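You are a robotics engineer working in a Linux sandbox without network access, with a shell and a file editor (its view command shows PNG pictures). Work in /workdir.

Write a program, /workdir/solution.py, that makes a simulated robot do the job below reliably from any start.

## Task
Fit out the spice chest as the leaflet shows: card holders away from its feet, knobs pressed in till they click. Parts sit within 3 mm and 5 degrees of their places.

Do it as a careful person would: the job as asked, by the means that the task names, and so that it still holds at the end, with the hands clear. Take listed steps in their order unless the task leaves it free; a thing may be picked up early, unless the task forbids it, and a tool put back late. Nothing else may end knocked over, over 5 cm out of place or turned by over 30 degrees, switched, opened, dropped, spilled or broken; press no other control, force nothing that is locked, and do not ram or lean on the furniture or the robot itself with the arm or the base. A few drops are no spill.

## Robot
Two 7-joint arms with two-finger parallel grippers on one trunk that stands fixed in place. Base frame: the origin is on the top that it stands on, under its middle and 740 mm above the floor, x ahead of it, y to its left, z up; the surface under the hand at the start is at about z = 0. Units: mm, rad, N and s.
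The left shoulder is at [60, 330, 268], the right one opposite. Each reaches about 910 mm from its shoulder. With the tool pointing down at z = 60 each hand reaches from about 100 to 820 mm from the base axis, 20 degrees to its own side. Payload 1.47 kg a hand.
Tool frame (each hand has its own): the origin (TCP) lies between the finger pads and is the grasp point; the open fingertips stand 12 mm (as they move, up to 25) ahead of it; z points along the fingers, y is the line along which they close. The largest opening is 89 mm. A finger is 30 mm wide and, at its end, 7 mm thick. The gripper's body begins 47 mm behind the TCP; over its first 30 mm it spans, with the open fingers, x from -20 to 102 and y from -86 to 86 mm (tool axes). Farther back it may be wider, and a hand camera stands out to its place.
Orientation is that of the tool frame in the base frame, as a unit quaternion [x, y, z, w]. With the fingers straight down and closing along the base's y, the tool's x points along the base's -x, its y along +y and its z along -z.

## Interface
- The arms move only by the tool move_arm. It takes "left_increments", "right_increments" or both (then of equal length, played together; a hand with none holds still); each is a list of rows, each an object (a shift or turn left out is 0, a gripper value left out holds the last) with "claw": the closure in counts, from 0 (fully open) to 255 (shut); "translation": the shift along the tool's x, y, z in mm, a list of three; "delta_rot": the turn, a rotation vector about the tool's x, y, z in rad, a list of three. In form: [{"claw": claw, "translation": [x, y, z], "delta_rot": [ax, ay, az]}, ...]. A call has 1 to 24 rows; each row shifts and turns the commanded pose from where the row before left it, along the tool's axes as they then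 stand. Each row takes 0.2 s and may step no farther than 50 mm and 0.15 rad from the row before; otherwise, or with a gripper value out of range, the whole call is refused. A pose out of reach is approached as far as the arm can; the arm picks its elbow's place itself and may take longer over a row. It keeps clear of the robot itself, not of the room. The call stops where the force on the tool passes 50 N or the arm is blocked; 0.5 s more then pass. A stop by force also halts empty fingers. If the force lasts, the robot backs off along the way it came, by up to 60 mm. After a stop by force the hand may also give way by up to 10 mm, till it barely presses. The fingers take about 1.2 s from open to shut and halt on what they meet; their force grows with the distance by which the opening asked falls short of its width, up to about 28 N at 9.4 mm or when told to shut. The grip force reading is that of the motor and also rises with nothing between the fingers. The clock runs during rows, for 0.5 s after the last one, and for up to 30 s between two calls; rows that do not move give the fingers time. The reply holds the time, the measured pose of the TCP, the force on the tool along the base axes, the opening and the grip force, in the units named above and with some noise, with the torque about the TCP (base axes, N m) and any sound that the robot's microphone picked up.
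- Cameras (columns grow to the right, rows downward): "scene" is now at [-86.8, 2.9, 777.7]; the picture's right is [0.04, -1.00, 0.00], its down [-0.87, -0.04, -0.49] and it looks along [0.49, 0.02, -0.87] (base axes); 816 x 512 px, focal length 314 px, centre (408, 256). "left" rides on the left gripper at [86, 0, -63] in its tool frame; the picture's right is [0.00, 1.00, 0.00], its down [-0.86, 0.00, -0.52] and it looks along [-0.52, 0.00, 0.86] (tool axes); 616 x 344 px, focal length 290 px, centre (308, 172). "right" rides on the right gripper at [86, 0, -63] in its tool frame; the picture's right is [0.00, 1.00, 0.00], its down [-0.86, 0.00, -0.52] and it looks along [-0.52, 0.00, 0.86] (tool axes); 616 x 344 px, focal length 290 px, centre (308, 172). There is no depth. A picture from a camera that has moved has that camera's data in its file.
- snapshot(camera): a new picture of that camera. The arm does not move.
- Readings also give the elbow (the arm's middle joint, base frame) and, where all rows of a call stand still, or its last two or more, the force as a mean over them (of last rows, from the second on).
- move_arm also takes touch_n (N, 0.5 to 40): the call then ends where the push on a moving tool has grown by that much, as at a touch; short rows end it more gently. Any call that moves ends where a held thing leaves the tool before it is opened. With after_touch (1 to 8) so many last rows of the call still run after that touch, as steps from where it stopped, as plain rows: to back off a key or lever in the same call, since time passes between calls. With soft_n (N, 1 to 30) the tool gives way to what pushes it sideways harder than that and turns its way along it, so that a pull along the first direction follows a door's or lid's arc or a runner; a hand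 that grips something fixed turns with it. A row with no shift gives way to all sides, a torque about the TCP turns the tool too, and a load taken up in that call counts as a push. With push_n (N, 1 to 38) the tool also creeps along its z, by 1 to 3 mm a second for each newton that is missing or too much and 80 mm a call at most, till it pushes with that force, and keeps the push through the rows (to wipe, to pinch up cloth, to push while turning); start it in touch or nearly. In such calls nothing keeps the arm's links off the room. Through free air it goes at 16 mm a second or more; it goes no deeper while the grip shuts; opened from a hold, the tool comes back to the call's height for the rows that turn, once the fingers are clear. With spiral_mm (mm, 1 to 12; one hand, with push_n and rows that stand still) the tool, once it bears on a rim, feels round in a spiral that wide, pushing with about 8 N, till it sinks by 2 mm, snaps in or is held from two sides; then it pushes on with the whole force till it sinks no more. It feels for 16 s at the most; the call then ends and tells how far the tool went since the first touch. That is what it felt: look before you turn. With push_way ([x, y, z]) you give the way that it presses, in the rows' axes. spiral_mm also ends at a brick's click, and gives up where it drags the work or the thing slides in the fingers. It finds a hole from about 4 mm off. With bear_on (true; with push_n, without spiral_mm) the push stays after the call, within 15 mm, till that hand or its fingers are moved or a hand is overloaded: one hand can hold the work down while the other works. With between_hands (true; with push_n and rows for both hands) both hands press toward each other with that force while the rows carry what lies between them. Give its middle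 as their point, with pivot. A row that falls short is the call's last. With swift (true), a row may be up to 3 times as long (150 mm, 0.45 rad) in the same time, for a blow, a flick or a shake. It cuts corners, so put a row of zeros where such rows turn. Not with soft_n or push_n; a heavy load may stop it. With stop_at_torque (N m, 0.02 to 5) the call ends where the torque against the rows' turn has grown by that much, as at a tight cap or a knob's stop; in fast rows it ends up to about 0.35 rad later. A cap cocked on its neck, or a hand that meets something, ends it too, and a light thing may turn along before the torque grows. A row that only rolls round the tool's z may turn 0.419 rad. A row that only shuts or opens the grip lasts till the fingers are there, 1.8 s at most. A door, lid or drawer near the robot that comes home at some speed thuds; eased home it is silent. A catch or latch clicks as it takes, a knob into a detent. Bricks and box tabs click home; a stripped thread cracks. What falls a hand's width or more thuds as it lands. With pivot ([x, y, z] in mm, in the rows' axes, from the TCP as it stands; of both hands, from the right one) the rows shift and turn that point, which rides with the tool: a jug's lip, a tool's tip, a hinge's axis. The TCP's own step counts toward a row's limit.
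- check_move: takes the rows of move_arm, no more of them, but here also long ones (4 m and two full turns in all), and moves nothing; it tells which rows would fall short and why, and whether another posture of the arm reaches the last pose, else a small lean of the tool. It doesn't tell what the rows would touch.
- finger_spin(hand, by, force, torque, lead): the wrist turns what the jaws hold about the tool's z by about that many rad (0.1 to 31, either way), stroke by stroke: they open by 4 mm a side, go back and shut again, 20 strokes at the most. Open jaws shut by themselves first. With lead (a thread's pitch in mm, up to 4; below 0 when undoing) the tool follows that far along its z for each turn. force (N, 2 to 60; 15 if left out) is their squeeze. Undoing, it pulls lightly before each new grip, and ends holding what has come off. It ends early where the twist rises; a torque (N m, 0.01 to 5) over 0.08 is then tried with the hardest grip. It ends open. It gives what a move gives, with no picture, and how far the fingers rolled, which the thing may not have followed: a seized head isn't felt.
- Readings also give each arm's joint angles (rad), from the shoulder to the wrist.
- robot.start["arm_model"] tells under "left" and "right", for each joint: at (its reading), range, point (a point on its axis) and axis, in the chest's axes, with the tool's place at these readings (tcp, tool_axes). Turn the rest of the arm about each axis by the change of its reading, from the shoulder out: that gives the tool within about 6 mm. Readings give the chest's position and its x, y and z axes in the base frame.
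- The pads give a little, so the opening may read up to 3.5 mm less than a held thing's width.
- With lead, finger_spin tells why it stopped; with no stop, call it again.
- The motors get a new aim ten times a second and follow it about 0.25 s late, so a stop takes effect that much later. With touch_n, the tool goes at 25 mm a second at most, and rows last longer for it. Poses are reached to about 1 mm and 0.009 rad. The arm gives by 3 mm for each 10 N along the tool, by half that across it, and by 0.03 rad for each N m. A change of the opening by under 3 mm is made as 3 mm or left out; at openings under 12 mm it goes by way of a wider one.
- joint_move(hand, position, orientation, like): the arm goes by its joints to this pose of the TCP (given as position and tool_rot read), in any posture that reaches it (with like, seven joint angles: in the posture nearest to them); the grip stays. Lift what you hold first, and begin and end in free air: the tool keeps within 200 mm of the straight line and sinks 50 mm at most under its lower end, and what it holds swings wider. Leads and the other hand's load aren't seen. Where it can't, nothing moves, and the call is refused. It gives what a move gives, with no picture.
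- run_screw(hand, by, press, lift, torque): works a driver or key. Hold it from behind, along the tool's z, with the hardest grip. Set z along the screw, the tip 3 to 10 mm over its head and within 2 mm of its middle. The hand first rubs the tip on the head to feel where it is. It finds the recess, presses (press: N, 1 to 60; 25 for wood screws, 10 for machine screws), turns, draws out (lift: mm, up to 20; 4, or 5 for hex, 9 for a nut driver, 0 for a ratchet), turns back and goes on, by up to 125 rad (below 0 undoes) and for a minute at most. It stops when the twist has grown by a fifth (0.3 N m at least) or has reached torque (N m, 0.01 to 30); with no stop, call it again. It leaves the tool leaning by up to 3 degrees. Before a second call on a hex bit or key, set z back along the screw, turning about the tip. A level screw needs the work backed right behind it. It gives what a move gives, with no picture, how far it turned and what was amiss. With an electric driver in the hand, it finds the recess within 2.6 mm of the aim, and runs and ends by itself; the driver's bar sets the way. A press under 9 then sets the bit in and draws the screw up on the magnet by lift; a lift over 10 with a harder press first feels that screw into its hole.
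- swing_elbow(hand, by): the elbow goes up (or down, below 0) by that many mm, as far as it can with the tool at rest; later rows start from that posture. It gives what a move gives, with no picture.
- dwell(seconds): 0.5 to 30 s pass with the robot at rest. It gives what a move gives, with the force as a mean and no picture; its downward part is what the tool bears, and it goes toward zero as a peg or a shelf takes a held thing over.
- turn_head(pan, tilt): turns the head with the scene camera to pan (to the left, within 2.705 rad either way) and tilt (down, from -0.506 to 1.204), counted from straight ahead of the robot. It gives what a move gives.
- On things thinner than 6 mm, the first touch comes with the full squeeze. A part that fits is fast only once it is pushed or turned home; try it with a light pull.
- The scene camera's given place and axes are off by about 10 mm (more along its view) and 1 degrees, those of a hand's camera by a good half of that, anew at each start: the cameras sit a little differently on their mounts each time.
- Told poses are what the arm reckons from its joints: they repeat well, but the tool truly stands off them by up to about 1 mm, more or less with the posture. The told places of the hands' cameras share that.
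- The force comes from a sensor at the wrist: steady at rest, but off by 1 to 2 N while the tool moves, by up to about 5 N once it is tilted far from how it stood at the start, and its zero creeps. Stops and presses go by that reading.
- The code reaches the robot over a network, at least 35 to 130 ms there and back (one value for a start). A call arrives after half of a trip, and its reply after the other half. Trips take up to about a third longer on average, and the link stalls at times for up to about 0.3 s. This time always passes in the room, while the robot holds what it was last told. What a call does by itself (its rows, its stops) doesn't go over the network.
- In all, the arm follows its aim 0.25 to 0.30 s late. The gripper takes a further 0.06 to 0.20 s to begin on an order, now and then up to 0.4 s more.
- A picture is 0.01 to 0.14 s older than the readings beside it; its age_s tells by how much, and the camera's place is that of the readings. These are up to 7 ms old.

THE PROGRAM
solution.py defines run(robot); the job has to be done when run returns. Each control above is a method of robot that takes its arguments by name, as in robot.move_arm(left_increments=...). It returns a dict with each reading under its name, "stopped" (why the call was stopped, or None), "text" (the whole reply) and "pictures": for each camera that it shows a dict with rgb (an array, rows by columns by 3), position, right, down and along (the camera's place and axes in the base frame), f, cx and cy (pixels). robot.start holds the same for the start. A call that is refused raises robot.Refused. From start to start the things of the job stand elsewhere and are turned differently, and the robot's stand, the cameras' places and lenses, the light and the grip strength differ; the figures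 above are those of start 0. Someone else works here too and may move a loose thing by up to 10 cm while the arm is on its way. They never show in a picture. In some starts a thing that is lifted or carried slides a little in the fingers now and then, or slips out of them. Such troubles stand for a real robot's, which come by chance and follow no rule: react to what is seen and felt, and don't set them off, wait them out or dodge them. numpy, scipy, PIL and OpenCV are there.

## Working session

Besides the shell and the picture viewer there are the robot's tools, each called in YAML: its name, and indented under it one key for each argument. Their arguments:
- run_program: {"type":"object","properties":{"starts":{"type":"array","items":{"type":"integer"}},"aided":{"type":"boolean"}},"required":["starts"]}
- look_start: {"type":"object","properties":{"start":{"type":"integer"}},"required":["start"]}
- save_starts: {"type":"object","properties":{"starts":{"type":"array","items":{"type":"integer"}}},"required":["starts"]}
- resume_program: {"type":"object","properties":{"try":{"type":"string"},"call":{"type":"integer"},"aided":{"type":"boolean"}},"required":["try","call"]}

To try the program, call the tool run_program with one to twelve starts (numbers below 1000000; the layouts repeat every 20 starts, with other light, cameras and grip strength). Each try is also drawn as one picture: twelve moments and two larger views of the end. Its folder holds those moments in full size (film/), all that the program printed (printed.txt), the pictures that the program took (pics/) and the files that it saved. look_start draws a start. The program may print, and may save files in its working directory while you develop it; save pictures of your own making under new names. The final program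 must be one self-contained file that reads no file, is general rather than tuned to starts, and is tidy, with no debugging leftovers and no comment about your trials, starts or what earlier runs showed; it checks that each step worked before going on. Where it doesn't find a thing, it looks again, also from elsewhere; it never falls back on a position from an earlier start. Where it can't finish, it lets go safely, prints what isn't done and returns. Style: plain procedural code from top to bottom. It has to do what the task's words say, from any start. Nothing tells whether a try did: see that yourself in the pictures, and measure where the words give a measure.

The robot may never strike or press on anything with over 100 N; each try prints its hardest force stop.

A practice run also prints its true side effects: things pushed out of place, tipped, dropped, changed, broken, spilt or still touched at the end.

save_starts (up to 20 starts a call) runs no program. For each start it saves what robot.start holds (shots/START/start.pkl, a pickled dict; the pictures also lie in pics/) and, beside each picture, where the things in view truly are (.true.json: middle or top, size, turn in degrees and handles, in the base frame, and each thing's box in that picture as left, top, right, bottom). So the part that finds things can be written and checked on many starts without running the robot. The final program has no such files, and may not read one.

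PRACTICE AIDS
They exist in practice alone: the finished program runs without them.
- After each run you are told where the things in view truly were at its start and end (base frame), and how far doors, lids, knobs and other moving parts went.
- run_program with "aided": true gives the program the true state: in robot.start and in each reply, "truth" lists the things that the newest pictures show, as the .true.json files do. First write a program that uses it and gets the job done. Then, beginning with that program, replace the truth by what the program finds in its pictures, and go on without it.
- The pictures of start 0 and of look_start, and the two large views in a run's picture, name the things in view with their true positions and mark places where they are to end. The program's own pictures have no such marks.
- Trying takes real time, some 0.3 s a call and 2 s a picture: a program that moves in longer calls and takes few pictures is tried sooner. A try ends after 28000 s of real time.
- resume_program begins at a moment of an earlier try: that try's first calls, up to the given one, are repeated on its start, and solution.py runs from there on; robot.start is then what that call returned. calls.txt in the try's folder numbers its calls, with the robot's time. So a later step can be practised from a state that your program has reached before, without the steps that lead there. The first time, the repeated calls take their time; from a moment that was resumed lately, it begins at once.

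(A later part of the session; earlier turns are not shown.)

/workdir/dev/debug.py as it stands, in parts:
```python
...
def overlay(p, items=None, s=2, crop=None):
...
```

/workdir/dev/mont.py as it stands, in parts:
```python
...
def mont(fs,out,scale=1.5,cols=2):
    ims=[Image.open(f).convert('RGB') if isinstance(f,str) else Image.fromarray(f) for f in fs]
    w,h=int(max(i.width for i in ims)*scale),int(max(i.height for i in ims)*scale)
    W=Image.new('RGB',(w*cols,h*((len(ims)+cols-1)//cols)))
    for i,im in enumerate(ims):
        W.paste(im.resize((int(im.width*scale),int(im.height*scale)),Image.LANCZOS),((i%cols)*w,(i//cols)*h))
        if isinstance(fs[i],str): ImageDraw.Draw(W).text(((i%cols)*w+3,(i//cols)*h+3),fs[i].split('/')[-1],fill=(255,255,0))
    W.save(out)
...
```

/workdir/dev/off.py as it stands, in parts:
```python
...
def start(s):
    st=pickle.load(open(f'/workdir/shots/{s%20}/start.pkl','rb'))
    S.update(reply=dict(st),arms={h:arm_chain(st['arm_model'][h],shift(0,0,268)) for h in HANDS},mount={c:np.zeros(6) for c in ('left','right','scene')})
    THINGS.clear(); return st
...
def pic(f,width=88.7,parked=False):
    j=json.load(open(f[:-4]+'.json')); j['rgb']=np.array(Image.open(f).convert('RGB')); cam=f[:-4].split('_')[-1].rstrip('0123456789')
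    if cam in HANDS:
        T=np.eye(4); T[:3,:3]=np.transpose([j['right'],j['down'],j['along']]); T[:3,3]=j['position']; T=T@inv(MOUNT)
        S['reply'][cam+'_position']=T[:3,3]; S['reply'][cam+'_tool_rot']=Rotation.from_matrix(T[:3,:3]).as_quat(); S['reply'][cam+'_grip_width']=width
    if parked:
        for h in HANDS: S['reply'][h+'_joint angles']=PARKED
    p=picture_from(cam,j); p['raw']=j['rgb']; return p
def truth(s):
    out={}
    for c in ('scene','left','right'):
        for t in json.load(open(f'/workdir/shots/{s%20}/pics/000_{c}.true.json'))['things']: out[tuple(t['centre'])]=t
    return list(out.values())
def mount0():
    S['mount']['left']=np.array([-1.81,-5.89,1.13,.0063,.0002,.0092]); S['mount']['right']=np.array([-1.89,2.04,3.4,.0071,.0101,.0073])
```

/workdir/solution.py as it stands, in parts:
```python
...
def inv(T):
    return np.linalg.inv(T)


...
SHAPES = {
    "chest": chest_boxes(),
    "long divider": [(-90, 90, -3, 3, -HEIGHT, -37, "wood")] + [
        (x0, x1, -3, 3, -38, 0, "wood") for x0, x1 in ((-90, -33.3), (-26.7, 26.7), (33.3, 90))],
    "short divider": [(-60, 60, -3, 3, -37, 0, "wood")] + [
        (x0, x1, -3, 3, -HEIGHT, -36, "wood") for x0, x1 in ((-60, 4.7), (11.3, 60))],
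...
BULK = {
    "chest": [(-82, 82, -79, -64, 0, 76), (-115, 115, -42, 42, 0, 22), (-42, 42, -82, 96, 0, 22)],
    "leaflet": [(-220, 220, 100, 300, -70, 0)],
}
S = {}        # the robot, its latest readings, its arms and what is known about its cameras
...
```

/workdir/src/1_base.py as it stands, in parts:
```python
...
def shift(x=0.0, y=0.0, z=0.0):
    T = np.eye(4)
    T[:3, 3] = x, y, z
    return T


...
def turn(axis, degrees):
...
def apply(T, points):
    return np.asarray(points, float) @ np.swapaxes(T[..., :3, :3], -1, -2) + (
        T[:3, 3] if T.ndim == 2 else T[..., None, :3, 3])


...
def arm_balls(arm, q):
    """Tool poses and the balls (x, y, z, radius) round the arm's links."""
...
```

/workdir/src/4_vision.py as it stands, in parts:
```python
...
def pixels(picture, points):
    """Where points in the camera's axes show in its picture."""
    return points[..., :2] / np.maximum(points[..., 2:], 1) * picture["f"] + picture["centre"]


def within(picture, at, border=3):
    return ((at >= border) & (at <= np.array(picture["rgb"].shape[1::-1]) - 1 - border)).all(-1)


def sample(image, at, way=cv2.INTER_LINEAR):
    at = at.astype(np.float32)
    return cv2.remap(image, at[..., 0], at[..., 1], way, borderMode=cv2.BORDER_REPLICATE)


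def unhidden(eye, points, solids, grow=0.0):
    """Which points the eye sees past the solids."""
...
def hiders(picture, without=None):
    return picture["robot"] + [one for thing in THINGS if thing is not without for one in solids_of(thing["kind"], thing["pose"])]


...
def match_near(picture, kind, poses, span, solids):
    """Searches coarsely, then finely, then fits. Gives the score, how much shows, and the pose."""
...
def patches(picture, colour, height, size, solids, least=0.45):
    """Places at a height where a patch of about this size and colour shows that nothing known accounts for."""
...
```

```bash
cd /workdir && cat src/4_vision.py src/5_finding.py dev/off.py dev/t2.py dev/debug.py dev/build.py
```

```text
# ---------------------------------------------------------------- fitting models to pictures

COLOURS = (None, "grey", "white", "wood", "dark", "red")
PLANAR = np.array([15, 15, 1e-3, 1e-5, 1e-5, 0.2])   # how far a standing thing's pose may give in a fit


def ramp(value, zero, one):
    return np.clip((value - zero) / (one - zero), 0, 1)


def picture_from(camera, shot):
    """A picture with its camera's pose, its edges and how well each pixel matches each colour."""
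    told = shift(*shot["position"])
    told[:3, :3] = Rotation.from_matrix(np.transpose([shot["right"], shot["down"], shot["along"]])).as_matrix()
    rgb = cv2.GaussianBlur(np.asarray(shot["rgb"], np.float32), (0, 0), 0.7)
    value = rgb.mean(2)
    warm, yellow = np.log((rgb[..., 0] + 4) / (rgb[..., 1] + 4)), np.log((rgb[..., 1] + 4) / (rgb[..., 2] + 4))
    grey = (np.abs(warm - 0.04) < 0.14) & (np.abs(yellow - 0.04) < 0.14) & (value > 60) & (value < 200)
    cast = [np.median(np.r_[part[grey][::5], np.full(500, usual)]) for part, usual in ((warm, 0.09), (yellow, 0.1), (value, 130))]
    warm, yellow, light = warm - cast[0], yellow - cast[1], value / cast[2]
    hue, strength = np.degrees(np.arctan2(yellow, warm)), np.hypot(warm, yellow)
    colours = [np.zeros_like(value),
               ramp(strength, 0.2, 0.1),
               ramp(strength, 0.25, 0.15) * ramp(light, 1.1, 1.3),
               np.maximum(ramp(strength, 0.08, 0.16) * ramp(hue, 42, 52) * ramp(hue, 120, 100),
                          ramp(light, 1.25, 1.4) * ramp(yellow - warm, 0.03, 0.08)),
               ramp(strength, 0.1, 0.22) * ramp(hue, 18, 28) * ramp(hue, 62, 50) * ramp(light, 1.05, 0.8),
               ramp(strength, 0.22, 0.36) * ramp(hue, 36, 29) * ramp(hue, -10, 0) * ramp(light, 0.2, 0.3)]
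    across, down = (cv2.Sobel(rgb, cv2.CV_32F, *way, scale=0.125) for way in ((1, 0), (0, 1)))
    slopes = np.dstack([(across * across).sum(2), 2 * (across * down).sum(2), (down * down).sum(2)])
    slopes /= (slopes[..., 0] + slopes[..., 2] + (0.05 * (value + 40)) ** 2)[..., None]
    picture = {"camera": camera, "told": told, "pose": told @ twist(S["mount"][camera]), "f": shot["f"], "rgb": rgb,
               "centre": np.array([shot["cx"], shot["cy"]]) - 0.5, "colours": np.dstack(colours), "slopes": slopes}
    if camera in HANDS:
        picture["tool"] = tool(camera)
        picture["robot"] = [solid(tool(camera), box, 1.5) for box in finger_boxes(opening(camera))]
    else:
        picture["robot"] = [solid(np.eye(4), (-90, 30, -25, 25, 0, 280))] + [
            solid(shift(*ball[:3]), (0,) * 6, 0.9 * ball[3]) for hand in HANDS for ball in robot_balls(hand)]
    return picture


def look(camera):
    return picture_from(camera, S["robot"].snapshot(camera=camera)["pictures"][camera])


def finger_boxes(width):
    tip, half = tip_reach(width), width / 2
    return [(-16, 16, *sorted((side * (half + 1), side * (half + thick))), -47, tip - back)
            for side in (-1, 1) for thick, back in ((7, 0), (14, 11))]


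def pixels(picture, points):
    """Where points in the camera's axes show in its picture."""
    return points[..., :2] / np.maximum(points[..., 2:], 1) * picture["f"] + picture["centre"]


def within(picture, at, border=3):
    return ((at >= border) & (at <= np.array(picture["rgb"].shape[1::-1]) - 1 - border)).all(-1)


def sample(image, at, way=cv2.INTER_LINEAR):
    at = at.astype(np.float32)
    return cv2.remap(image, at[..., 0], at[..., 1], way, borderMode=cv2.BORDER_REPLICATE)


def unhidden(eye, points, solids, grow=0.0):
    """Which points the eye sees past the solids."""
    clear = np.ones(len(points), bool)
    if not len(points):
        return clear
    middle = points.mean(0)
    spread = np.linalg.norm(points - middle, axis=1).max()
    sight = np.linspace(eye, middle, 12)
    for into, half, radius in solids:
        half = half + radius + grow - 0.05
        if np.linalg.norm(np.maximum(np.abs(apply(into, sight)) - half, 0), axis=1).min() < spread + 50:
            start = apply(into, eye)
            way = apply(into, points) - start + 1e-9
            one, other = (-half - start) / way, (half - start) / way
            enter, leave = np.minimum(one, other).max(1), np.maximum(one, other).min(1)
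            clear &= (enter >= leave) | (enter > 1) | (leave < 0)
    return clear


def hiders(picture, without=None):
    return picture["robot"] + [one for thing in THINGS if thing is not without for one in solids_of(thing["kind"], thing["pose"])]


@functools.cache
def box_model(kind):
    """Points on a shape's edges with their directions, and points on its skin with their colours."""
    boxes = SHAPES[kind]
    low, high = (np.array([box[first:6:2] for box in boxes], float) for first in (0, 1))
    size = np.linalg.norm(high.max(0) - low.min(0))

    def colour_at(points):
        found = np.zeros(len(points), int)
        for box, a, b in zip(boxes, low, high):
            found[((points > a) & (points < b)).all(1)] = COLOURS.index(box[6])
        return found

    def spaced(a, b, step):
        count = max(round((b - a) / step), 1)
        return a + (np.arange(count) + 0.5) * (b - a) / count

    edges, skin = [], []
    for (box, a, b), axis in itertools.product(zip(boxes, low, high), range(3)):
        along, u, v = np.roll(np.eye(3), -axis, 0) * [[1], [0.1], [0.1]]
        grid = [spaced(a[i], b[i], size / 55) if i == axis else (a[i], b[i]) for i in range(3)]
        points = np.array(list(itertools.product(*grid)))
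        q = [colour_at(points + s * u + t * v) for s in (-1, 1) for t in (-1, 1)]
        flat = ((q[0] == q[1]) & (q[2] == q[3])) | ((q[0] == q[2]) & (q[1] == q[3]))
        edges += [np.r_[point, along] for point in points[~flat]]
        grid = [(a[i], b[i]) if i == axis else spaced(a[i], b[i], size / 9) for i in range(3)]
        points = np.array(list(itertools.product(*grid)))
        bare = colour_at(points + 0.1 * along) * colour_at(points - 0.1 * along) == 0
        skin += [np.r_[point, COLOURS.index(box[6])] for point in points[bare]]
    for x, y, z, radius in BORES.get(kind, []):
        edges += [(x + radius * np.cos(t), y + radius * np.sin(t), z, -np.sin(t), np.cos(t), 0) for t in np.arange(16) * np.pi / 8]
    skin = np.array(skin)
    if kind in DRAWERS:
        card = DEPTHS[kind] / 2 - 8.7
        skin = skin[(skin[:, 2] < 0) | (np.abs(skin[:, 0]) > 15) | (np.abs(skin[:, 1] - card) > 6)]
        skin = np.vstack([skin, [(x, card + y, 1, COLOURS.index("white")) for x in range(-10, 11, 4) for y in (-1.5, 1.5)]])
    return np.unique(np.round(edges, 3), axis=0), skin


@functools.cache
def knob_model():
    """A grid of points on the knob with their normals."""
    length = np.r_[0, np.cumsum(np.linalg.norm(np.diff(KNOB, axis=0), axis=1))]
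    line = np.column_stack([np.interp(np.arange(0, length[-1], 0.5), length, column) for column in KNOB.T])
    dz, dr = unit(np.gradient(line, axis=0)).T
    angle = np.arange(48) * np.pi / 24

    def turned(z, r):
        return np.dstack([np.outer(r, np.cos(angle)), np.outer(r, np.sin(angle)), np.outer(z, np.ones(48))])

    return turned(*line.T), turned(-dr, dz)


def outward(kind, eye):
    """The edges and the skin of a shape that face an eye, all in the shape's axes."""
    if kind != "knob":
        own = [solid(np.eye(4), box) for box in SHAPES[kind]]
        return [part[unhidden(eye, part[:, :3], own)] for part in box_model(kind)]
    points, normals = knob_model()
    facing = ((eye - points) * normals).sum(2) > 0
    rim = (facing != np.roll(facing, 1, 1)) | (facing != np.vstack([facing[:1], facing[:-1]]))
    rays = unit(points[rim] - eye)
    probes = (points[rim] + 0.5 * normals[rim])[:, None] + np.arange(-25.0, 25)[:, None] * rays[:, None]
    free = (np.hypot(probes[..., 0], probes[..., 1]) >= np.interp(probes[..., 2], *KNOB.T)).all(1)
    skin = 0.8 * points[::3, ::4][facing[::3, ::4]] + [0, 0, 2]
    return (np.hstack([points[rim], unit(np.cross(normals[rim], rays))])[free],
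            np.c_[skin, np.full(len(skin), COLOURS.index("dark"))])


def image_normals(picture, seen, edges):
    at = pixels(picture, apply(seen, edges[:, :3]))
    along = unit(pixels(picture, apply(seen, edges[:, :3] + 0.1 * edges[:, 3:])) - at)
    return at, np.c_[-along[:, 1], along[:, 0]]


def scores(picture, kind, pose, solids, shifts=np.zeros((1, 3))):
    """How well edges and colours match with the shape at each shift from the pose, and how much of it shows."""
    eye, seen = picture["pose"][:3, 3], inv(picture["pose"]) @ pose
    total, shown = 0, 0
    for part in outward(kind, apply(inv(pose), eye)):
        part = part[::len(part) // 130 + 1] if len(shifts) > 1 else part
        at = pixels(picture, apply(seen, part[:, :3]) + (shifts @ picture["pose"][:3, :3])[:, None])
        shows = within(picture, at) & unhidden(eye, apply(pose, part[:, :3]), solids)
        column, row = np.where(shows, np.moveaxis(at, 2, 0) + 0.5, 0).astype(int)
        if part.shape[1] == 6:
            x, y = image_normals(picture, seen, part)[1].T
            match = (picture["slopes"][row, column] * np.c_[x * x, x * y, y * y]).sum(2)
        else:
            match = picture["colours"][row, column, part[:, 3].astype(int)]
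        total += 0.5 * np.where(shows, match, 0.4).mean(1)
        shown += 0.5 * shows.mean(1)
    return total, shown


def search(picture, kind, poses, span, solids):
    """The best match among the poses, each shifted by up to span over the table: its score and pose."""
    best = (0.0, poses[0])
    for pose in poses:
        step = max(1.5 * np.linalg.norm(pose[:3, 3] - picture["pose"][:3, 3]) / picture["f"], span / 12)
        steps = np.arange(-round(span / step), round(span / step) + 1) * step
        shifts = np.array(list(itertools.product(steps, steps, [0.0])))
        match = scores(picture, kind, pose, solids, shifts)[0]
        if match.max() > best[0]:
            best = (match.max(), shift(*shifts[match.argmax()]) @ pose)
    return best


def edge_near(picture, at, normals, width):
    """The nearest clear edge across each point: its offset in pixels, and whether there is one."""
    steps = np.arange(-width - 1, width + 1.01, 0.5)
    profile = sample(picture["rgb"], at[:, None] + steps[:, None] * normals[:, None], cv2.INTER_CUBIC)
    slope = np.linalg.norm(profile[:, 2:] - profile[:, :-2], axis=2)
    before, peak, after = slope[:, :-2], slope[:, 1:-1], slope[:, 2:]
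    merit = np.where((peak >= before) & (peak > after), peak * np.exp(-(steps[2:-2] / width) ** 2), 0)
    pick = np.arange(len(at)), merit.argmax(1)
    offset = steps[2:-2][pick[1]] + 0.25 * (before - after)[pick] / np.minimum((before - 2 * peak + after)[pick], -1e-6)
    return offset, (merit[pick] > 0) & (peak[pick] > 0.035 * (profile.mean((1, 2)) + 60))


def fit(views, give, widths=(4, 2.5, 1.5, 1.5)):
    """Adjusts parameters, each free by about its give, until the shapes' edges lie on those of the pictures.

    A view is a picture, a kind, the solids that may hide it, and its pose in the camera's axes as a function
    of the parameters. Gives the parameters and the share of the edge points that were found in place.
    """
    x = np.zeros(len(give))
    for width in widths:
        pairs, count = [], 0
        for picture, kind, solids, seen in views:
            T = seen(x)
            edges = outward(kind, inv(T)[:3, 3])[0]
            at, normals = image_normals(picture, T, edges)
            shows = within(picture, at) & unhidden(picture["pose"][:3, 3], apply(picture["pose"] @ T, edges[:, :3]), solids)
            if shows.any():
                edges, at, normals, count = edges[shows], at[shows], normals[shows], count + shows.sum()
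                offset, found = edge_near(picture, at, normals, width)
                pairs.append((picture, seen, edges[found, :3], normals[found], ((at * normals).sum(1) + offset)[found]))
        if not pairs:
            return x, 0.0

        def misses(y):
            return np.concatenate([(pixels(picture, apply(seen(y), points)) * normals).sum(1) - where
                                   for picture, seen, points, normals, where in pairs])

        miss = misses(x)
        J = np.column_stack([(misses(x + 1e-3 * nudge) - miss) * 1e3 for nudge in np.diag(give)])
        step = np.zeros(len(x))
        for _ in range(6):
            weight = 1 / (1 + ((miss + J @ step) / (0.25 * width)) ** 2)
            step = -np.linalg.solve(J.T @ (weight[:, None] * J) + np.eye(len(x)), J.T @ (weight * miss) + x / give)
        x = x + step * give
    S["last fit"] = pairs, x #D
    return x, (np.abs(miss + J @ step) < 0.8).sum() / count


def nudged(pose, step):
    """The pose moved by a step along, and turned about, the room's axes through its own origin."""
    T = twist(np.r_[0, 0, 0, step[3:]]) @ pose
    T[:3, 3] = pose[:3, 3] + step[:3]
    return T


def refine(picture, kind, pose, solids, give=PLANAR, **options):
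    into = inv(picture["pose"])
    x, share = fit([(picture, kind, solids, lambda x: into @ nudged(pose, x))], give, **options)
    return nudged(pose, x), share


def match_near(picture, kind, poses, span, solids):
    """Searches coarsely, then finely, then fits. Gives the score, how much shows, and the pose."""
    pose = search(picture, kind, poses, span, solids)[1]
    pose = search(picture, kind, turns(pose, range(-6, 7, 2)), 5, solids)[1]
    pose = refine(picture, kind, pose, solids)[0]
    score, shown = scores(picture, kind, pose, solids)
    return score[0], shown[0], pose


def patches(picture, colour, height, size, solids, least=0.45):
    """Places at a height where a patch of about this size and colour shows that nothing known accounts for."""
    step = max(size / 8, 2.5)
    grid = np.dstack(np.meshgrid(np.arange(-100, 950, step), np.arange(-750, 750, step), [height])).astype(float)
    at = pixels(picture, apply(inv(picture["pose"]), grid))
    match = sample(np.ascontiguousarray(picture["colours"][..., COLOURS.index(colour)]), at) * within(picture, at)
    match[match > 0] *= unhidden(picture["pose"][:3, 3], grid[match > 0], solids, 3.0)
    match = cv2.GaussianBlur(match, (0, 0), 0.3 * size / step)
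    tops = (match >= cv2.dilate(match, np.ones((7, 7)))) & (match > least)
    return grid[tops][np.argsort(-match[tops])]


def turns(pose, degrees):
    return [nudged(pose, np.radians([0, 0, 0, 0, 0, angle])) for angle in degrees]


# ---------------------------------------------------------------- finding things

LEANING = turn("x", 62)                                   # the leaflet on its prop
LYING = shift(-KNOB_HEAD * 0.97, 0, 6.8) @ turn("y", 76)  # a knob on its side, its head over the origin


def best_at(picture, kind, places, rest, degrees, span):
    """The best match for a kind near any of the places: score, how much shows, and pose."""
    solids = hiders(picture)
    matches = [match_near(picture, kind, turns(shift(*place[:2]) @ rest, degrees), span, solids) for place in places]
    return max(matches, key=lambda match: match[0], default=(0.0, 0.0, None))


def near(places, pose, distance):
    return [place for place in places if np.linalg.norm(place[:2] - pose[:2, 3]) < distance]


def find_fixture(picture, kind):
    """Looks for the chest, or for one of the things that stand round it."""
    if kind == "chest":
        places = near(patches(picture, "dark", 60, 130, hiders(picture)), np.eye(4), 750)[:3]
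        return best_at(picture, kind, places, np.eye(4), range(0, 180, 10), 36)
    chest = of_kind("chest")[0]["pose"]
    square = np.arange(0, 180, 90) + heading(chest)
    if kind == "leaflet":
        places = near(patches(picture, "white", 130, 200, hiders(picture), 0.25), chest, 500)[:2]
        facing = [heading(chest) + 180 * (apply(inv(chest), place)[1] < 0) for place in places]
        matches = [best_at(picture, kind, [place - 70 * turn("z", angle)[:3, 1]], LEANING, angle + np.arange(-15, 16, 5), 110)
                   for place, angle in zip(places, facing)]
        return max(matches, key=lambda match: match[0], default=(0.0, 0.0, None))
    if kind == "back board":
        leaflet = apply(inv(chest), of_kind("leaflet")[0]["pose"][:3, 3])
        behind = chest @ turn("z", 180 * (leaflet[1] < 0)) @ shift(0, abs(leaflet[1]) + 255)
        return best_at(picture, kind, [behind[:3, 3]], np.eye(4), [heading(behind)], 50)
    height, size = (30, 120) if kind == "full rack" else (18, 70)
    places = near(patches(picture, "wood", height, size, hiders(picture)), chest, 500)[:8]
    return best_at(picture, kind, places, np.eye(4), square, 0.45 * size)
# offline helpers: exec the sources, load saved pictures
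import sys,glob,json,pickle,time,os
from PIL import Image
for f in sorted(glob.glob('/workdir/src/[0-9]_*.py')): exec(compile(open(f).read(),f,'exec'))
exec(open('/workdir/dev/debug.py').read())
sys.path.insert(0,'/workdir/dev')
from mont import mont
def start(s):
    st=pickle.load(open(f'/workdir/shots/{s%20}/start.pkl','rb'))
    S.update(reply=dict(st),arms={h:arm_chain(st['arm_model'][h],shift(0,0,268)) for h in HANDS},mount={c:np.zeros(6) for c in ('left','right','scene')})
    THINGS.clear(); return st
MOUNT=np.eye(4); MOUNT[:3,:3]=np.array([[0,1,0],[-0.8545,0,-0.5194],[-0.5194,0,0.8545]]).T; MOUNT[:3,3]=86,0,-63
def pic(f,width=88.7,parked=False):
    j=json.load(open(f[:-4]+'.json')); j['rgb']=np.array(Image.open(f).convert('RGB')); cam=f[:-4].split('_')[-1].rstrip('0123456789')
    if cam in HANDS:
        T=np.eye(4); T[:3,:3]=np.transpose([j['right'],j['down'],j['along']]); T[:3,3]=j['position']; T=T@inv(MOUNT)
        S['reply'][cam+'_position']=T[:3,3]; S['reply'][cam+'_tool_rot']=Rotation.from_matrix(T[:3,:3]).as_quat(); S['reply'][cam+'_grip_width']=width
    if parked:
        for h in HANDS: S['reply'][h+'_joint angles']=PARKED
    p=picture_from(cam,j); p['raw']=j['rgb']; return p
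def truth(s):
    out={}
    for c in ('scene','left','right'):
        for t in json.load(open(f'/workdir/shots/{s%20}/pics/000_{c}.true.json'))['things']: out[tuple(t['centre'])]=t
    return list(out.values())
def mount0():
    S['mount']['left']=np.array([-1.81,-5.89,1.13,.0063,.0002,.0092]); S['mount']['right']=np.array([-1.89,2.04,3.4,.0071,.0101,.0073])
exec(open('/workdir/dev/off.py').read())
ims=[]
L=[(0,'/workdir/runs/008_start0/pics/005_scene.png',1),(10,'/workdir/runs/008_start10/pics/005_scene.png',1),(6,'/workdir/runs/008_start6/pics/005_scene.png',1)]+[(s,f'/workdir/shots/{s}/pics/000_scene.png',0) for s in (1,2,4)]
for s,f,pk in L:
    start(s); p=pic(f,parked=pk)
    ch=[t for t in truth(s) if 'chest' in t['name']][0]; C=shift(*ch['centre'][:2])@turn('z',ch['yaw'])
    for kind in ('chest','leaflet','back board','full rack','block'):
        t=time.time(); sc,sh,T=find_fixture(p,kind)
        if T is None: print(s,kind,'none'); continue
        print(s,kind,round(sc,2),round(sh,2),(inv(C)@T)[:3,3],round(heading(inv(C)@T),1),round(time.time()-t,1)); new_thing(kind,T)
    ims.append(overlay(p,None,1.15))
mont(ims,'/workdir/pics/a.png',1,2)


np.set_printoptions(precision=2, suppress=True, linewidth=170)
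def log(*a):
    print("%6.1f" % S.get("reply", {}).get("clock", 0), *[("%.2f" % x if isinstance(x, (float, np.floating)) else x) for x in a], flush=True)
def overlay(p, items=None, s=2, crop=None):
    im = cv2.resize(p.get('raw', p['rgb']).clip(0, 255).astype(np.uint8), None, fx=s, fy=s, interpolation=cv2.INTER_CUBIC)
    allp = []
    for it in (items if items is not None else THINGS):
        kind, pose = (it['kind'], it['pose']) if isinstance(it, dict) else it
        T = inv(p['pose']) @ pose; e = outward(kind, inv(T)[:3, 3])[0]
        e = e[unhidden(p['pose'][:3, 3], apply(pose, e[:, :3]), hiders(p, it) if isinstance(it, dict) else p['robot'])]
        at = (pixels(p, apply(T, e[:, :3])) + .5) * s - .5; allp.append(at)
        for q in at:
            if abs(q).max() < 1e4: cv2.circle(im, tuple((q * 16).astype(int).tolist()), 12, (0, 255, 0), -1, cv2.LINE_AA, 4)
    if crop:
        m = np.vstack(allp); c = ((m.min(0) + m.max(0)) / 2).astype(int); x, y = np.maximum(c - crop // 2, 0); im = im[y:y + crop, x:x + crop]
    return im
import sys,glob,re
# build.py [final] [extra files...]: concatenates src/*.py into solution.py
args=sys.argv[1:]
final='final' in args
upto=[a for a in args if a.isdigit()]
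fs=sorted(glob.glob('/workdir/src/[0-9]_*.py'))
if upto: fs=[f for f in fs if int(f.split('/')[-1][0])<=int(upto[0])]
s=''.join(open(f).read() for f in fs)
if final:
    s=''.join(l for l in s.splitlines(True) if not l.rstrip().endswith('#D'))
else:
    s+=open('/workdir/dev/debug.py').read()
    for a in args:
        if a.endswith('.py'): s+='\n\n'+open(a).read()
out=[a[4:] for a in args if a.startswith('out=')]
open(out[0] if out else '/workdir/solution.py','w').write(s)
print(len(s.splitlines()),'lines')
```

```bash
cd /workdir && cat dev/x0.py dev/x1.py dev/mont.py; cat shots/0/pics/000_scene.true.json | head -c 3000
```

```text
import json
LOG=[]
def snap(c):
    S['robot'].snapshot(camera=c)
    LOG.append({k:v for k,v in S['reply'].items() if k not in('pictures','text','truth','arm_model')}); LOG[-1]['cam']=c
    json.dump(LOG,open('snaps.json','w'))
C=shift(451,185)@turn('z',-135)@shift(0.7,-0.4)
def setup(robot):
    S.update(robot=robot,reply=robot.start,arms={h:arm_chain(robot.start['arm_model'][h],shift(0,0,268)) for h in HANDS})
    S['aim']={h:tool(h) for h in HANDS}
    new_thing('chest',C); new_thing('rack',C@shift(-265,42)); new_thing('block',C@shift(275,157))
    new_thing('leaflet',C@shift(-39,195)@turn('x',62))
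    S['room']=[solid(C,(-730,730,440,470,0,400))]
    new_thing('long divider',C@shift(-265,107,80)); new_thing('short divider',C@shift(-265,42,80)); new_thing('short divider',C@shift(-265,-23,80))
    for k,x,y,a in (('deep',295,290,-136),('deep',195,184,-120),('deep',129,52,-106),('shallow',310,-199,-149),('shallow',294,68,0),('shallow',433,-13,65)):
        new_thing(k+' drawer',shift(x,y,74)@turn('z',a))
def rep(tag,h):
    r=S['reply']; T=inv(C)@tool(h)
    log(tag,T[:3,3],'F',force(h),'M',r[h+'_torque'],'w',opening(h),r[h+'_gripper_force'],(r['stopped'] or '')[:50])
    extra={k:v for k,v in r.items() if not k.startswith(('left joints','right joints','left_','right_','chest','head','clock','text','pictures','stopped','truth'))}
    if extra: log('    ',extra)
def take(h,t,g,w):
    T=t['pose']@g
    go(h,raised(T,60)); set_fingers(h,w); glide(h,T); set_fingers(h,0); rep('grip',h)
    t['hand']=h; t['held']=inv(g)
def spiral(h,n=15,mm=3):
    order('move_arm',**{h+'_increments':[{}]*2},push_n=n,spiral_mm=mm); rep('spiral',h); print(S['reply']['text'][:400])

def peck(h,G,top,tn=2.5,n=25,seed=0):
    rng=np.random.default_rng(seed)
    for k in range(n):
        o=rng.normal(0,min(0.12*k,0.7),2)
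        H=shift(*o)@raised(G,top+2)
        glide(h,raised(H,2),H,pace=10); e=(inv(C)@tool(h)@shift(z=80)-inv(C)@G@shift(z=80))[:2,3]; a=rotation_vector(tool(h)@inv(G))[2]*1000
        st=glide(h,raised(H,-7),pace=1.01,touch_n=tn)
        log('peck',k,e,a,'z',tool(h)[2,3]-G[2,3],force(h),S['reply'][h+'_torque'],bool(st))
        if k==0 and st: print(st)
        if not st: return shift(*o)@G
    raise Trouble('no')
def fit_in(h,t,g,G,w,top=74,deep=0,wo=14):
    take(h,t,g,w); glide(h,raised(tool(h),60)); snap(h)
    G=G@g
    go(h,raised(G,top+40)); glide(h,raised(G,top+4),rest=1); snap(h)
    G=peck(h,G,top)
    for k in range(6):
        st=glide(h,raised(shift(*np.random.normal(0,.3*(k>0),2))@G,deep-1.5),pace=3,touch_n=6); rep('home',h)
        if tool(h)[2,3]-G[2,3]<deep+1.5: break
        glide(h,raised(tool(h),3))
    t['hand']=None; set_fingers(h,wo); rep('open',h); glide(h,raised(tool(h),60)); snap(h)
def run(robot):
    setup(robot); park('right'); h='left'
    fit_in(h,THINGS[4],shift(0,0,5)@DOWN,C@shift(0,11,80),28)
    for t,x in ((THINGS[6],-30),(THINGS[5],30)):
        fit_in(h,t,shift(-25,0,5)@turn('z',180)@DOWN,C@shift(x,3,80)@turn('z',90),28)
import sys
from PIL import Image, ImageDraw
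def mont(fs,out,scale=1.5,cols=2):
    ims=[Image.open(f).convert('RGB') if isinstance(f,str) else Image.fromarray(f) for f in fs]
    w,h=int(max(i.width for i in ims)*scale),int(max(i.height for i in ims)*scale)
    W=Image.new('RGB',(w*cols,h*((len(ims)+cols-1)//cols)))
    for i,im in enumerate(ims):
        W.paste(im.resize((int(im.width*scale),int(im.height*scale)),Image.LANCZOS),((i%cols)*w,(i//cols)*h))
        if isinstance(fs[i],str): ImageDraw.Draw(W).text(((i%cols)*w+3,(i//cols)*h+3),fs[i].split('/')[-1],fill=(255,255,0))
    W.save(out)
if __name__=='__main__':
    mont(sys.argv[4:],sys.argv[1],float(sys.argv[2]),int(sys.argv[3]))
{"time_s": 0.0, "things": [{"name": "long divider", "centre": [714.0, 297.0, 43.0], "size": [180.0, 6.0, 74.0], "yaw": -135.0, "tilt": 0, "foot_top_z": [6.0, 81.0], "box": [305, 128, 343, 175]}, {"name": "short divider", "centre": [622.0, 389.0, 43.0], "size": [120.0, 6.0, 74.0], "yaw": -135.0, "tilt": 0, "foot_top_z": [6.0, 81.0], "box": [275, 152, 305, 191]}, {"name": "short divider", "centre": [668.0, 343.0, 43.0], "size": [120.0, 6.0, 74.0], "yaw": -135.0, "tilt": 0, "foot_top_z": [6.0, 81.0], "box": [293, 142, 322, 180]}, {"name": "deep drawer", "centre": [295.0, 290.0, 37.0], "size": [53.0, 61.0, 75.0], "yaw": -136.0, "tilt": 0, "foot_top_z": [0.0, 75.0], "box": [281, 247, 319, 286]}, {"name": "deep drawer", "centre": [195.0, 184.0, 37.0], "size": [53.0, 61.0, 75.0], "yaw": -120.0, "tilt": 0, "foot_top_z": [0.0, 75.0], "box": [315, 283, 353, 324]}, {"name": "deep drawer", "centre": [129.0, 52.0, 37.0], "size": [53.0, 61.0, 75.0], "yaw": -106.0, "tilt": 0, "foot_top_z": [0.0, 75.0], "box": [370, 312, 401, 352]}, {"name": "shallow drawer", "centre": [310.0, -199.0, 37.0], "size": [53.0, 45.0, 75.0], "yaw": -149.0, "tilt": 0, "foot_top_z":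 [0.0, 75.0], "box": [472, 250, 504, 285]}, {"name": "shallow drawer", "centre": [294.0, 68.0, 37.0], "size": [53.0, 45.0, 75.0], "yaw": 0.0, "tilt": 0, "foot_top_z": [0.0, 75.0], "box": [374, 254, 395, 285]}, {"name": "shallow drawer", "centre": [433.0, -13.0, 37.0], "size": [53.0, 45.0, 75.0], "yaw": 65.0, "tilt": 0, "foot_top_z": [0.0, 75.0], "box": [405, 210, 430, 243]}, {"name": "turned knob", "centre": [541.0, 90.0, 8.0], "size": [19.0, 19.0, 30.0], "yaw": 148.0, "tilt": 76, "foot_top_z": [-7.0, 23.0], "box": [381, 197, 387, 207]}, {"name": "turned knob", "centre": [356.0, -253.0, 8.0], "size": [19.0, 19.0, 30.0], "yaw": -22.0, "tilt": 76, "foot_top_z": [-7.0, 23.0], "box": [497, 255, 508, 262]}, {"name": "turned knob", "centre": [180.0, -125.0, 8.0], "size": [19.0, 19.0, 30.0], "yaw": 42.0, "tilt": 76, "foot_top_z": [-7.0, 23.0], "box": [453, 314, 465, 322]}, {"name": "turned knob", "centre": [465.0, 59.0, 8.0], "size": [19.0, 19.0, 30.0], "yaw": 165.0, "tilt": 76, "foot_top_z": [-7.0, 23.0], "box": [392, 218, 398, 226]}, {"name": "turned knob", "centre": [423.0, -172.0, 8.0], "size": [19.0, 19.0, 30.0], "yaw": -123.0, "tilt": 76, "foot_top_z": [-7.0, 23.0], "box": [468, 232, 475, 242]}, {"name": "turned knob", "centre": [380.0, 33.0, 8.0], "size": [19.0, 19.0, 30.0], "yaw": 55.0, "tilt": 76, "foot_top_z": [-7.0, 23.0], "box": [397, 243, 404, 253]}, {"name": "spice chest", "centre": [451.0, 185.0, 42.0], "size": [210.0, 156.0, 84.0], "yaw": -135.0, "tilt": 0, "foot_top_z": [0.0, 84.0], "box": [306, 175, 393, 261]}]}
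```

View /workdir/runs/008_start0/pics/005_scene.png

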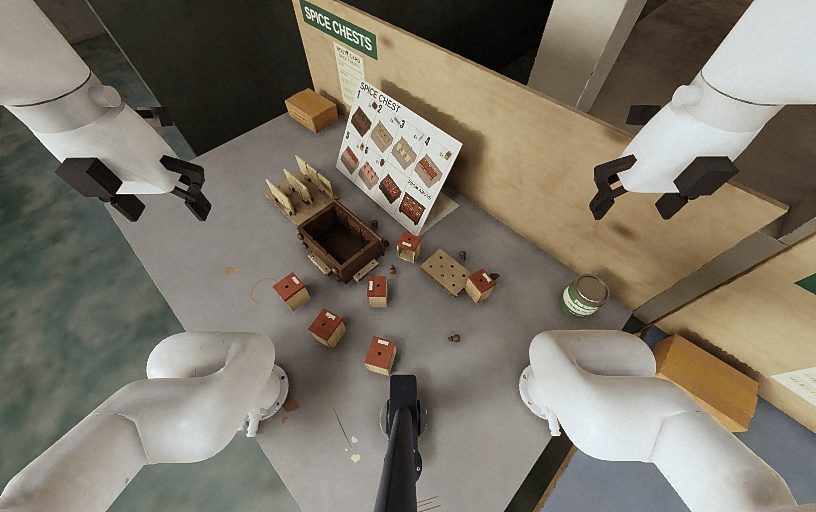

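```bash
cd /workdir && cat > dev/t4.py <<'E'
exec(open('/workdir/dev/off.py').read())
for s,f,pk in [(0,'/workdir/runs/008_start0/pics/005_scene.png',1),(10,'/workdir/runs/008_start10/pics/005_scene.png',1),(6,'/workdir/runs/008_start6/pics/005_scene.png',1)]:
    start(s); p=pic(f,parked=pk)
    ch=[t for t in truth(s) if 'chest' in t['name']][0]; C=shift(*ch['centre'][:2])@turn('z',ch['yaw'])
    for least in (0.25,0.1):
        P=patches(p,'white',130,200,hiders(p),least); print(s,least,apply(inv(C),P) if len(P) else None)
    print(apply(C,[-39,260,130]),pixels(p,apply(inv(p['pose'])@C,[-39,260,130])))
E
python3 dev/t4.py; python3 dev/t2.py
```

```text
0 0.25 [[-222.03  448.31  130.  ]
 [ 927.02  395.27  130.  ]
 [ 432.04 -347.19  130.  ]
 [ -27.58  642.76  130.  ]]
0 0.1 [[-222.03  448.31  130.  ]
 [ 927.02  395.27  130.  ]
 [ 432.04 -347.19  130.  ]
 [ -27.58  642.76  130.  ]
 [ 644.17 -135.06  130.  ]]
[662.42  28.73 130.  ] [397.94 165.17]
10 0.25 [[ 50. 337. 130.]]
10 0.1 [[  50.  337.  130.]
 [ 525. -313.  130.]
 [ 525.  287.  130.]]
[361. 298. 130.] [282.7  246.36]
6 0.25 [[ -75.  462.  130.]
 [ 475. -338.  130.]
 [ -25.  262.  130.]]
6 0.1 [[ -75.  462.  130.]
 [ 475. -338.  130.]
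 [ -25.  262.  130.]
 [  75. -338.  130.]]
[498. 339. 130.] [269.78 199.16]
0 chest 0.81 1.0 [ -2.09 -10.1    0.  ] -179.8 0.5
0 leaflet noneTraceback (most recent call last):
  File "/workdir/dev/t2.py", line 8, in <module>
    t=time.time(); sc,sh,T=find_fixture(p,kind)
                           ~~~~~~~~~~~~^^^^^^^^
  File "/workdir/src/5_finding.py", line 34, in find_fixture
    leaflet = apply(inv(chest), of_kind("leaflet")[0]["pose"][:3, 3])
                                ~~~~~~~~~~~~~~~~~~^^^
IndexError: list index out of range
```

```bash
cd /workdir && cat > dev/t4.py <<'E'
exec(open('/workdir/dev/off.py').read())
ims=[]
for s,f,pk in [(0,'/workdir/runs/008_start0/pics/005_scene.png',1),(10,'/workdir/runs/008_start10/pics/005_scene.png',1)]:
    start(s); p=pic(f,parked=pk)
    step=5
    grid = np.dstack(np.meshgrid(np.arange(-100, 950, step), np.arange(-750, 750, step), [130])).astype(float)
    at = pixels(p, apply(inv(p["pose"]), grid))
    m=sample(np.ascontiguousarray(p["colours"][..., 2]), at) * within(p, at)
    ims.append(sample(p['raw'],at)); ims.append(np.dstack([m*255]*3).astype(np.uint8))
    m[m > 0] *= unhidden(p["pose"][:3, 3], grid[m > 0], hiders(p), 3.0); ims.append(np.dstack([m*255]*3).astype(np.uint8))
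mont(ims,'/workdir/pics/a.png',1.2,6)
E
python3 dev/t4.py
```

```text
(no output)
```

View /workdir/pics/a.png

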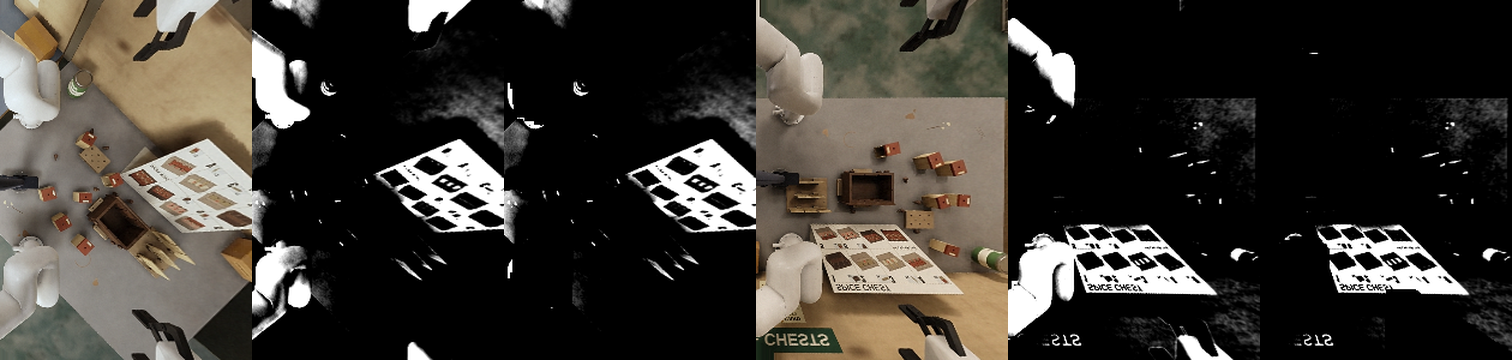

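```bash
cd /workdir && sed -i 's/np.arange(-100, 950, step)/np.arange(-100, 1100, step)/; s/match = cv2.GaussianBlur(match, (0, 0), 0.3 \* size \/ step)/match = cv2.GaussianBlur(match, (0, 0), 0.3 * size \/ step, borderType=cv2.BORDER_CONSTANT)/' src/4_vision.py && sed -i 's/hiders(picture), 0.25), chest, 500)\[:2\]/hiders(picture), 0.25), chest, 550)[:2]/' src/5_finding.py && python3 dev/t2.py
```

```text
0 chest 0.81 1.0 [ -2.09 -10.1    0.  ] -179.8 0.5
0 leaflet 0.67 1.0 [-96.73 196.68  -0.  ] -3.3 0.2
0 back board 0.69 0.7 [ 30.83 440.79   0.  ] -0.2 0.1
0 full rack 0.78 1.0 [-269.4    25.64    0.  ] -179.7 0.3
0 block 0.86 1.0 [273.49 144.12   0.  ] -179.8 0.5
10 chest 0.78 1.0 [13.61 -7.22  0.  ] 0.3 0.5
10 leaflet 0.62 0.87 [-16.81 193.9   -0.  ] 0.7 0.2
10 back board 0.56 0.4 [ 63.38 449.14  -0.  ] 0.2 0.1
10 full rack 0.78 0.91 [-254.65   35.55    0.  ] -0.7 0.2
10 block 0.91 1.0 [294.74 153.68   0.  ] 0.5 0.5
6 chest 0.75 0.81 [ 9.89 11.47 -0.  ] -179.9 0.5
6 leaflet 0.55 0.82 [-58.35 219.95  -0.  ] -0.1 0.3
6 back board 0.68 0.61 [ 12.5  461.65   0.  ] 2.0 0.1
6 full rack 0.73 0.79 [-251.47   46.68   -0.  ] 180.0 0.3
6 block 0.92 1.0 [287.81 166.1    0.  ] -179.7 0.5
1 chest 0.81 1.0 [ 6.33  9.59 -0.  ] 178.5 0.3
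1 leaflet 0.63 0.69 [-56.17 204.4    0.  ] -2.8 0.3
1 back board 0.53 0.29 [ 25.93 435.71   0.  ] -1.4 0.1
1 full rack 0.77 0.86 [-249.88   49.92   -0.  ] 178.5 0.3
1 block 0.93 1.0 [281.76 153.06  -0.  ] 178.9 0.5Traceback (most recent call last):
  File "/workdir/dev/t2.py", line 6, in <module>
    ch=[t for t in truth(s) if 'chest' in t['name']][0]; C=shift(*ch['centre'][:2])@turn('z',ch['yaw'])
       ~~~~~~~~~~~~~~~~~~~~~~~~~~~~~~~~~~~~~~~~~~~~~^^^
IndexError: list index out of range
```

View /workdir/pics/a.png

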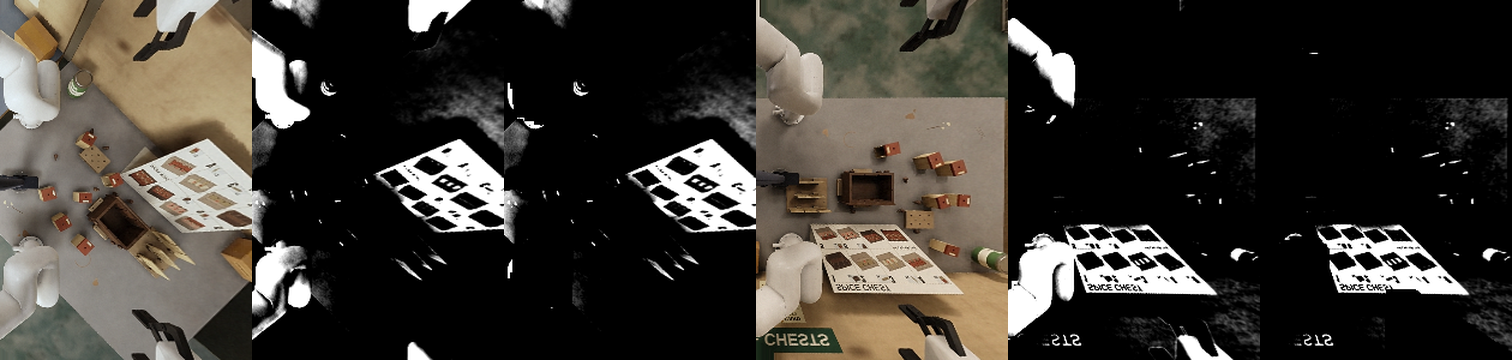

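```bash
cd /workdir && cat > dev/t4.py <<'E'
exec(open('/workdir/dev/off.py').read())
start(0)
for q in ([0,-0.9,0,2.1,0,1.94,0],[0,-0.9,0,2.4,0,1.94,0],[0,-0.7,0,2.6,0,1.9,0],[0,-0.8,0,2.5,0,1.7,0],[0,-1.0,0,2.2,0,1.7,0]):
    T,b=arm_balls(S['arms']['left'],np.array(q)); print(q,T[0,:3,3],T[0,:3,2],'elbow',b[0,10,:3],'wrist',b[0,20,:3])
print(S['arms']['left']['range'].T)
mount0()
C=shift(451,185)@turn('z',-135)
SHAPES['fit']=[b+('dark',) for b in BULK['chest'][:3]]+SHAPES['chest']
ims=[]
for f in sorted(glob.glob('/workdir/runs/005*/pics/*left.png')+glob.glob('/workdir/runs/005*/pics/*right.png')+glob.glob('/workdir/runs/007*/pics/*t.png')):
    p=pic(f); r=[]
    for k in ('chest','fit'):
        for a in (0,180):
            sc,sh,T=match_near(p,k,[C@shift(0,3)@turn('z',a)@shift(0,-3)],8,p['robot']); r.append(sc)
            if k=='fit' and a==0: T0=T
    if sh>0.6: print(f[-28:],np.array(r),round(sh,2)); ims.append(overlay(p,[('fit',T0)],1.25))
mont(ims[:4],'/workdir/pics/a.png',1,2)
E
python3 dev/t4.py
```

```text
[0, -0.9, 0, 2.1, 0, 1.94, 0] [230.63 330.12 440.96] [ 0. -0. -1.] elbow [-136.92  305.01  491.33] wrist [154.21 385.   687.62]
[0, -0.9, 0, 2.4, 0, 1.94, 0] [199.33 330.11 334.59] [-0.29 -0.   -0.96] elbow [-136.92  305.01  491.33] wrist [199.22 385.   592.81]
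[0, -0.7, 0, 2.6, 0, 1.9, 0] [169.64 330.1  246.86] [-0.61 -0.   -0.79] elbow [-88.62 305.01 526.  ] wrist [260.5  385.   488.57]
[0, -0.8, 0, 2.5, 0, 1.7, 0] [246.4  330.12 284.54] [-0.26 -0.   -0.97] elbow [-113.64  305.01  509.87] wrist [235.96 385.   542.55]
[0, -1.0, 0, 2.2, 0, 1.7, 0] [265.76 330.13 445.41] [ 0.24 -0.   -0.97] elbow [-158.23  305.01  470.55] wrist [132.9  385.   666.84]
[[-3.05 -2.02 -3.05 -0.05 -3.05 -1.66 -3.05]
 [ 3.05  2.06  3.05  3.16  3.05  3.11  3.05]]
005_start0/pics/000_left.png [0.77 0.72 0.74 0.66] 0.84
05_start0/pics/000_right.png [0.82 0.79 0.81 0.66] 0.9
005_start0/pics/005_left.png [0.76 0.74 0.72 0.66] 0.91
005_start0/pics/007_left.png [0.83 0.8  0.76 0.7 ] 1.0
005_start0/pics/009_left.png [0.73 0.7  0.69 0.65] 0.77
005_start0/pics/011_left.png [0.72 0.69 0.67 0.62] 0.75
007_start0/pics/000_left.png [0.77 0.72 0.74 0.66] 0.84
07_start0/pics/000_right.png [0.82 0.79 0.81 0.66] 0.9
007_start0/pics/007_left.png [0.84 0.81 0.74 0.71] 1.0
007_start0/pics/012_left.png [0.77 0.74 0.69 0.71] 0.87
007_start0/pics/017_left.png [0.84 0.81 0.78 0.73] 0.97
007_start0/pics/022_left.png [0.88 0.84 0.81 0.78] 0.98
007_start0/pics/027_left.png [0.79 0.75 0.73 0.65] 0.89
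007_start0/pics/032_left.png [0.84 0.8  0.8  0.76] 1.0
007_start0/pics/037_left.png [0.76 0.74 0.7  0.66] 0.9
007_start0/pics/042_left.png [0.81 0.8  0.74 0.71] 0.91
07_start0/pics/063_right.png [0.73 0.72 0.72 0.69] 0.78
07_start0/pics/068_right.png [0.72 0.73 0.74 0.68] 0.78
07_start0/pics/073_right.png [0.77 0.72 0.73 0.7 ] 0.95
07_start0/pics/078_right.png [0.78 0.74 0.75 0.71] 0.98
07_start0/pics/083_right.png [0.84 0.8  0.81 0.73] 0.95
07_start0/pics/088_right.png [0.65 0.67 0.69 0.63] 0.74
07_start0/pics/093_right.png [0.74 0.72 0.72 0.68] 0.78
```

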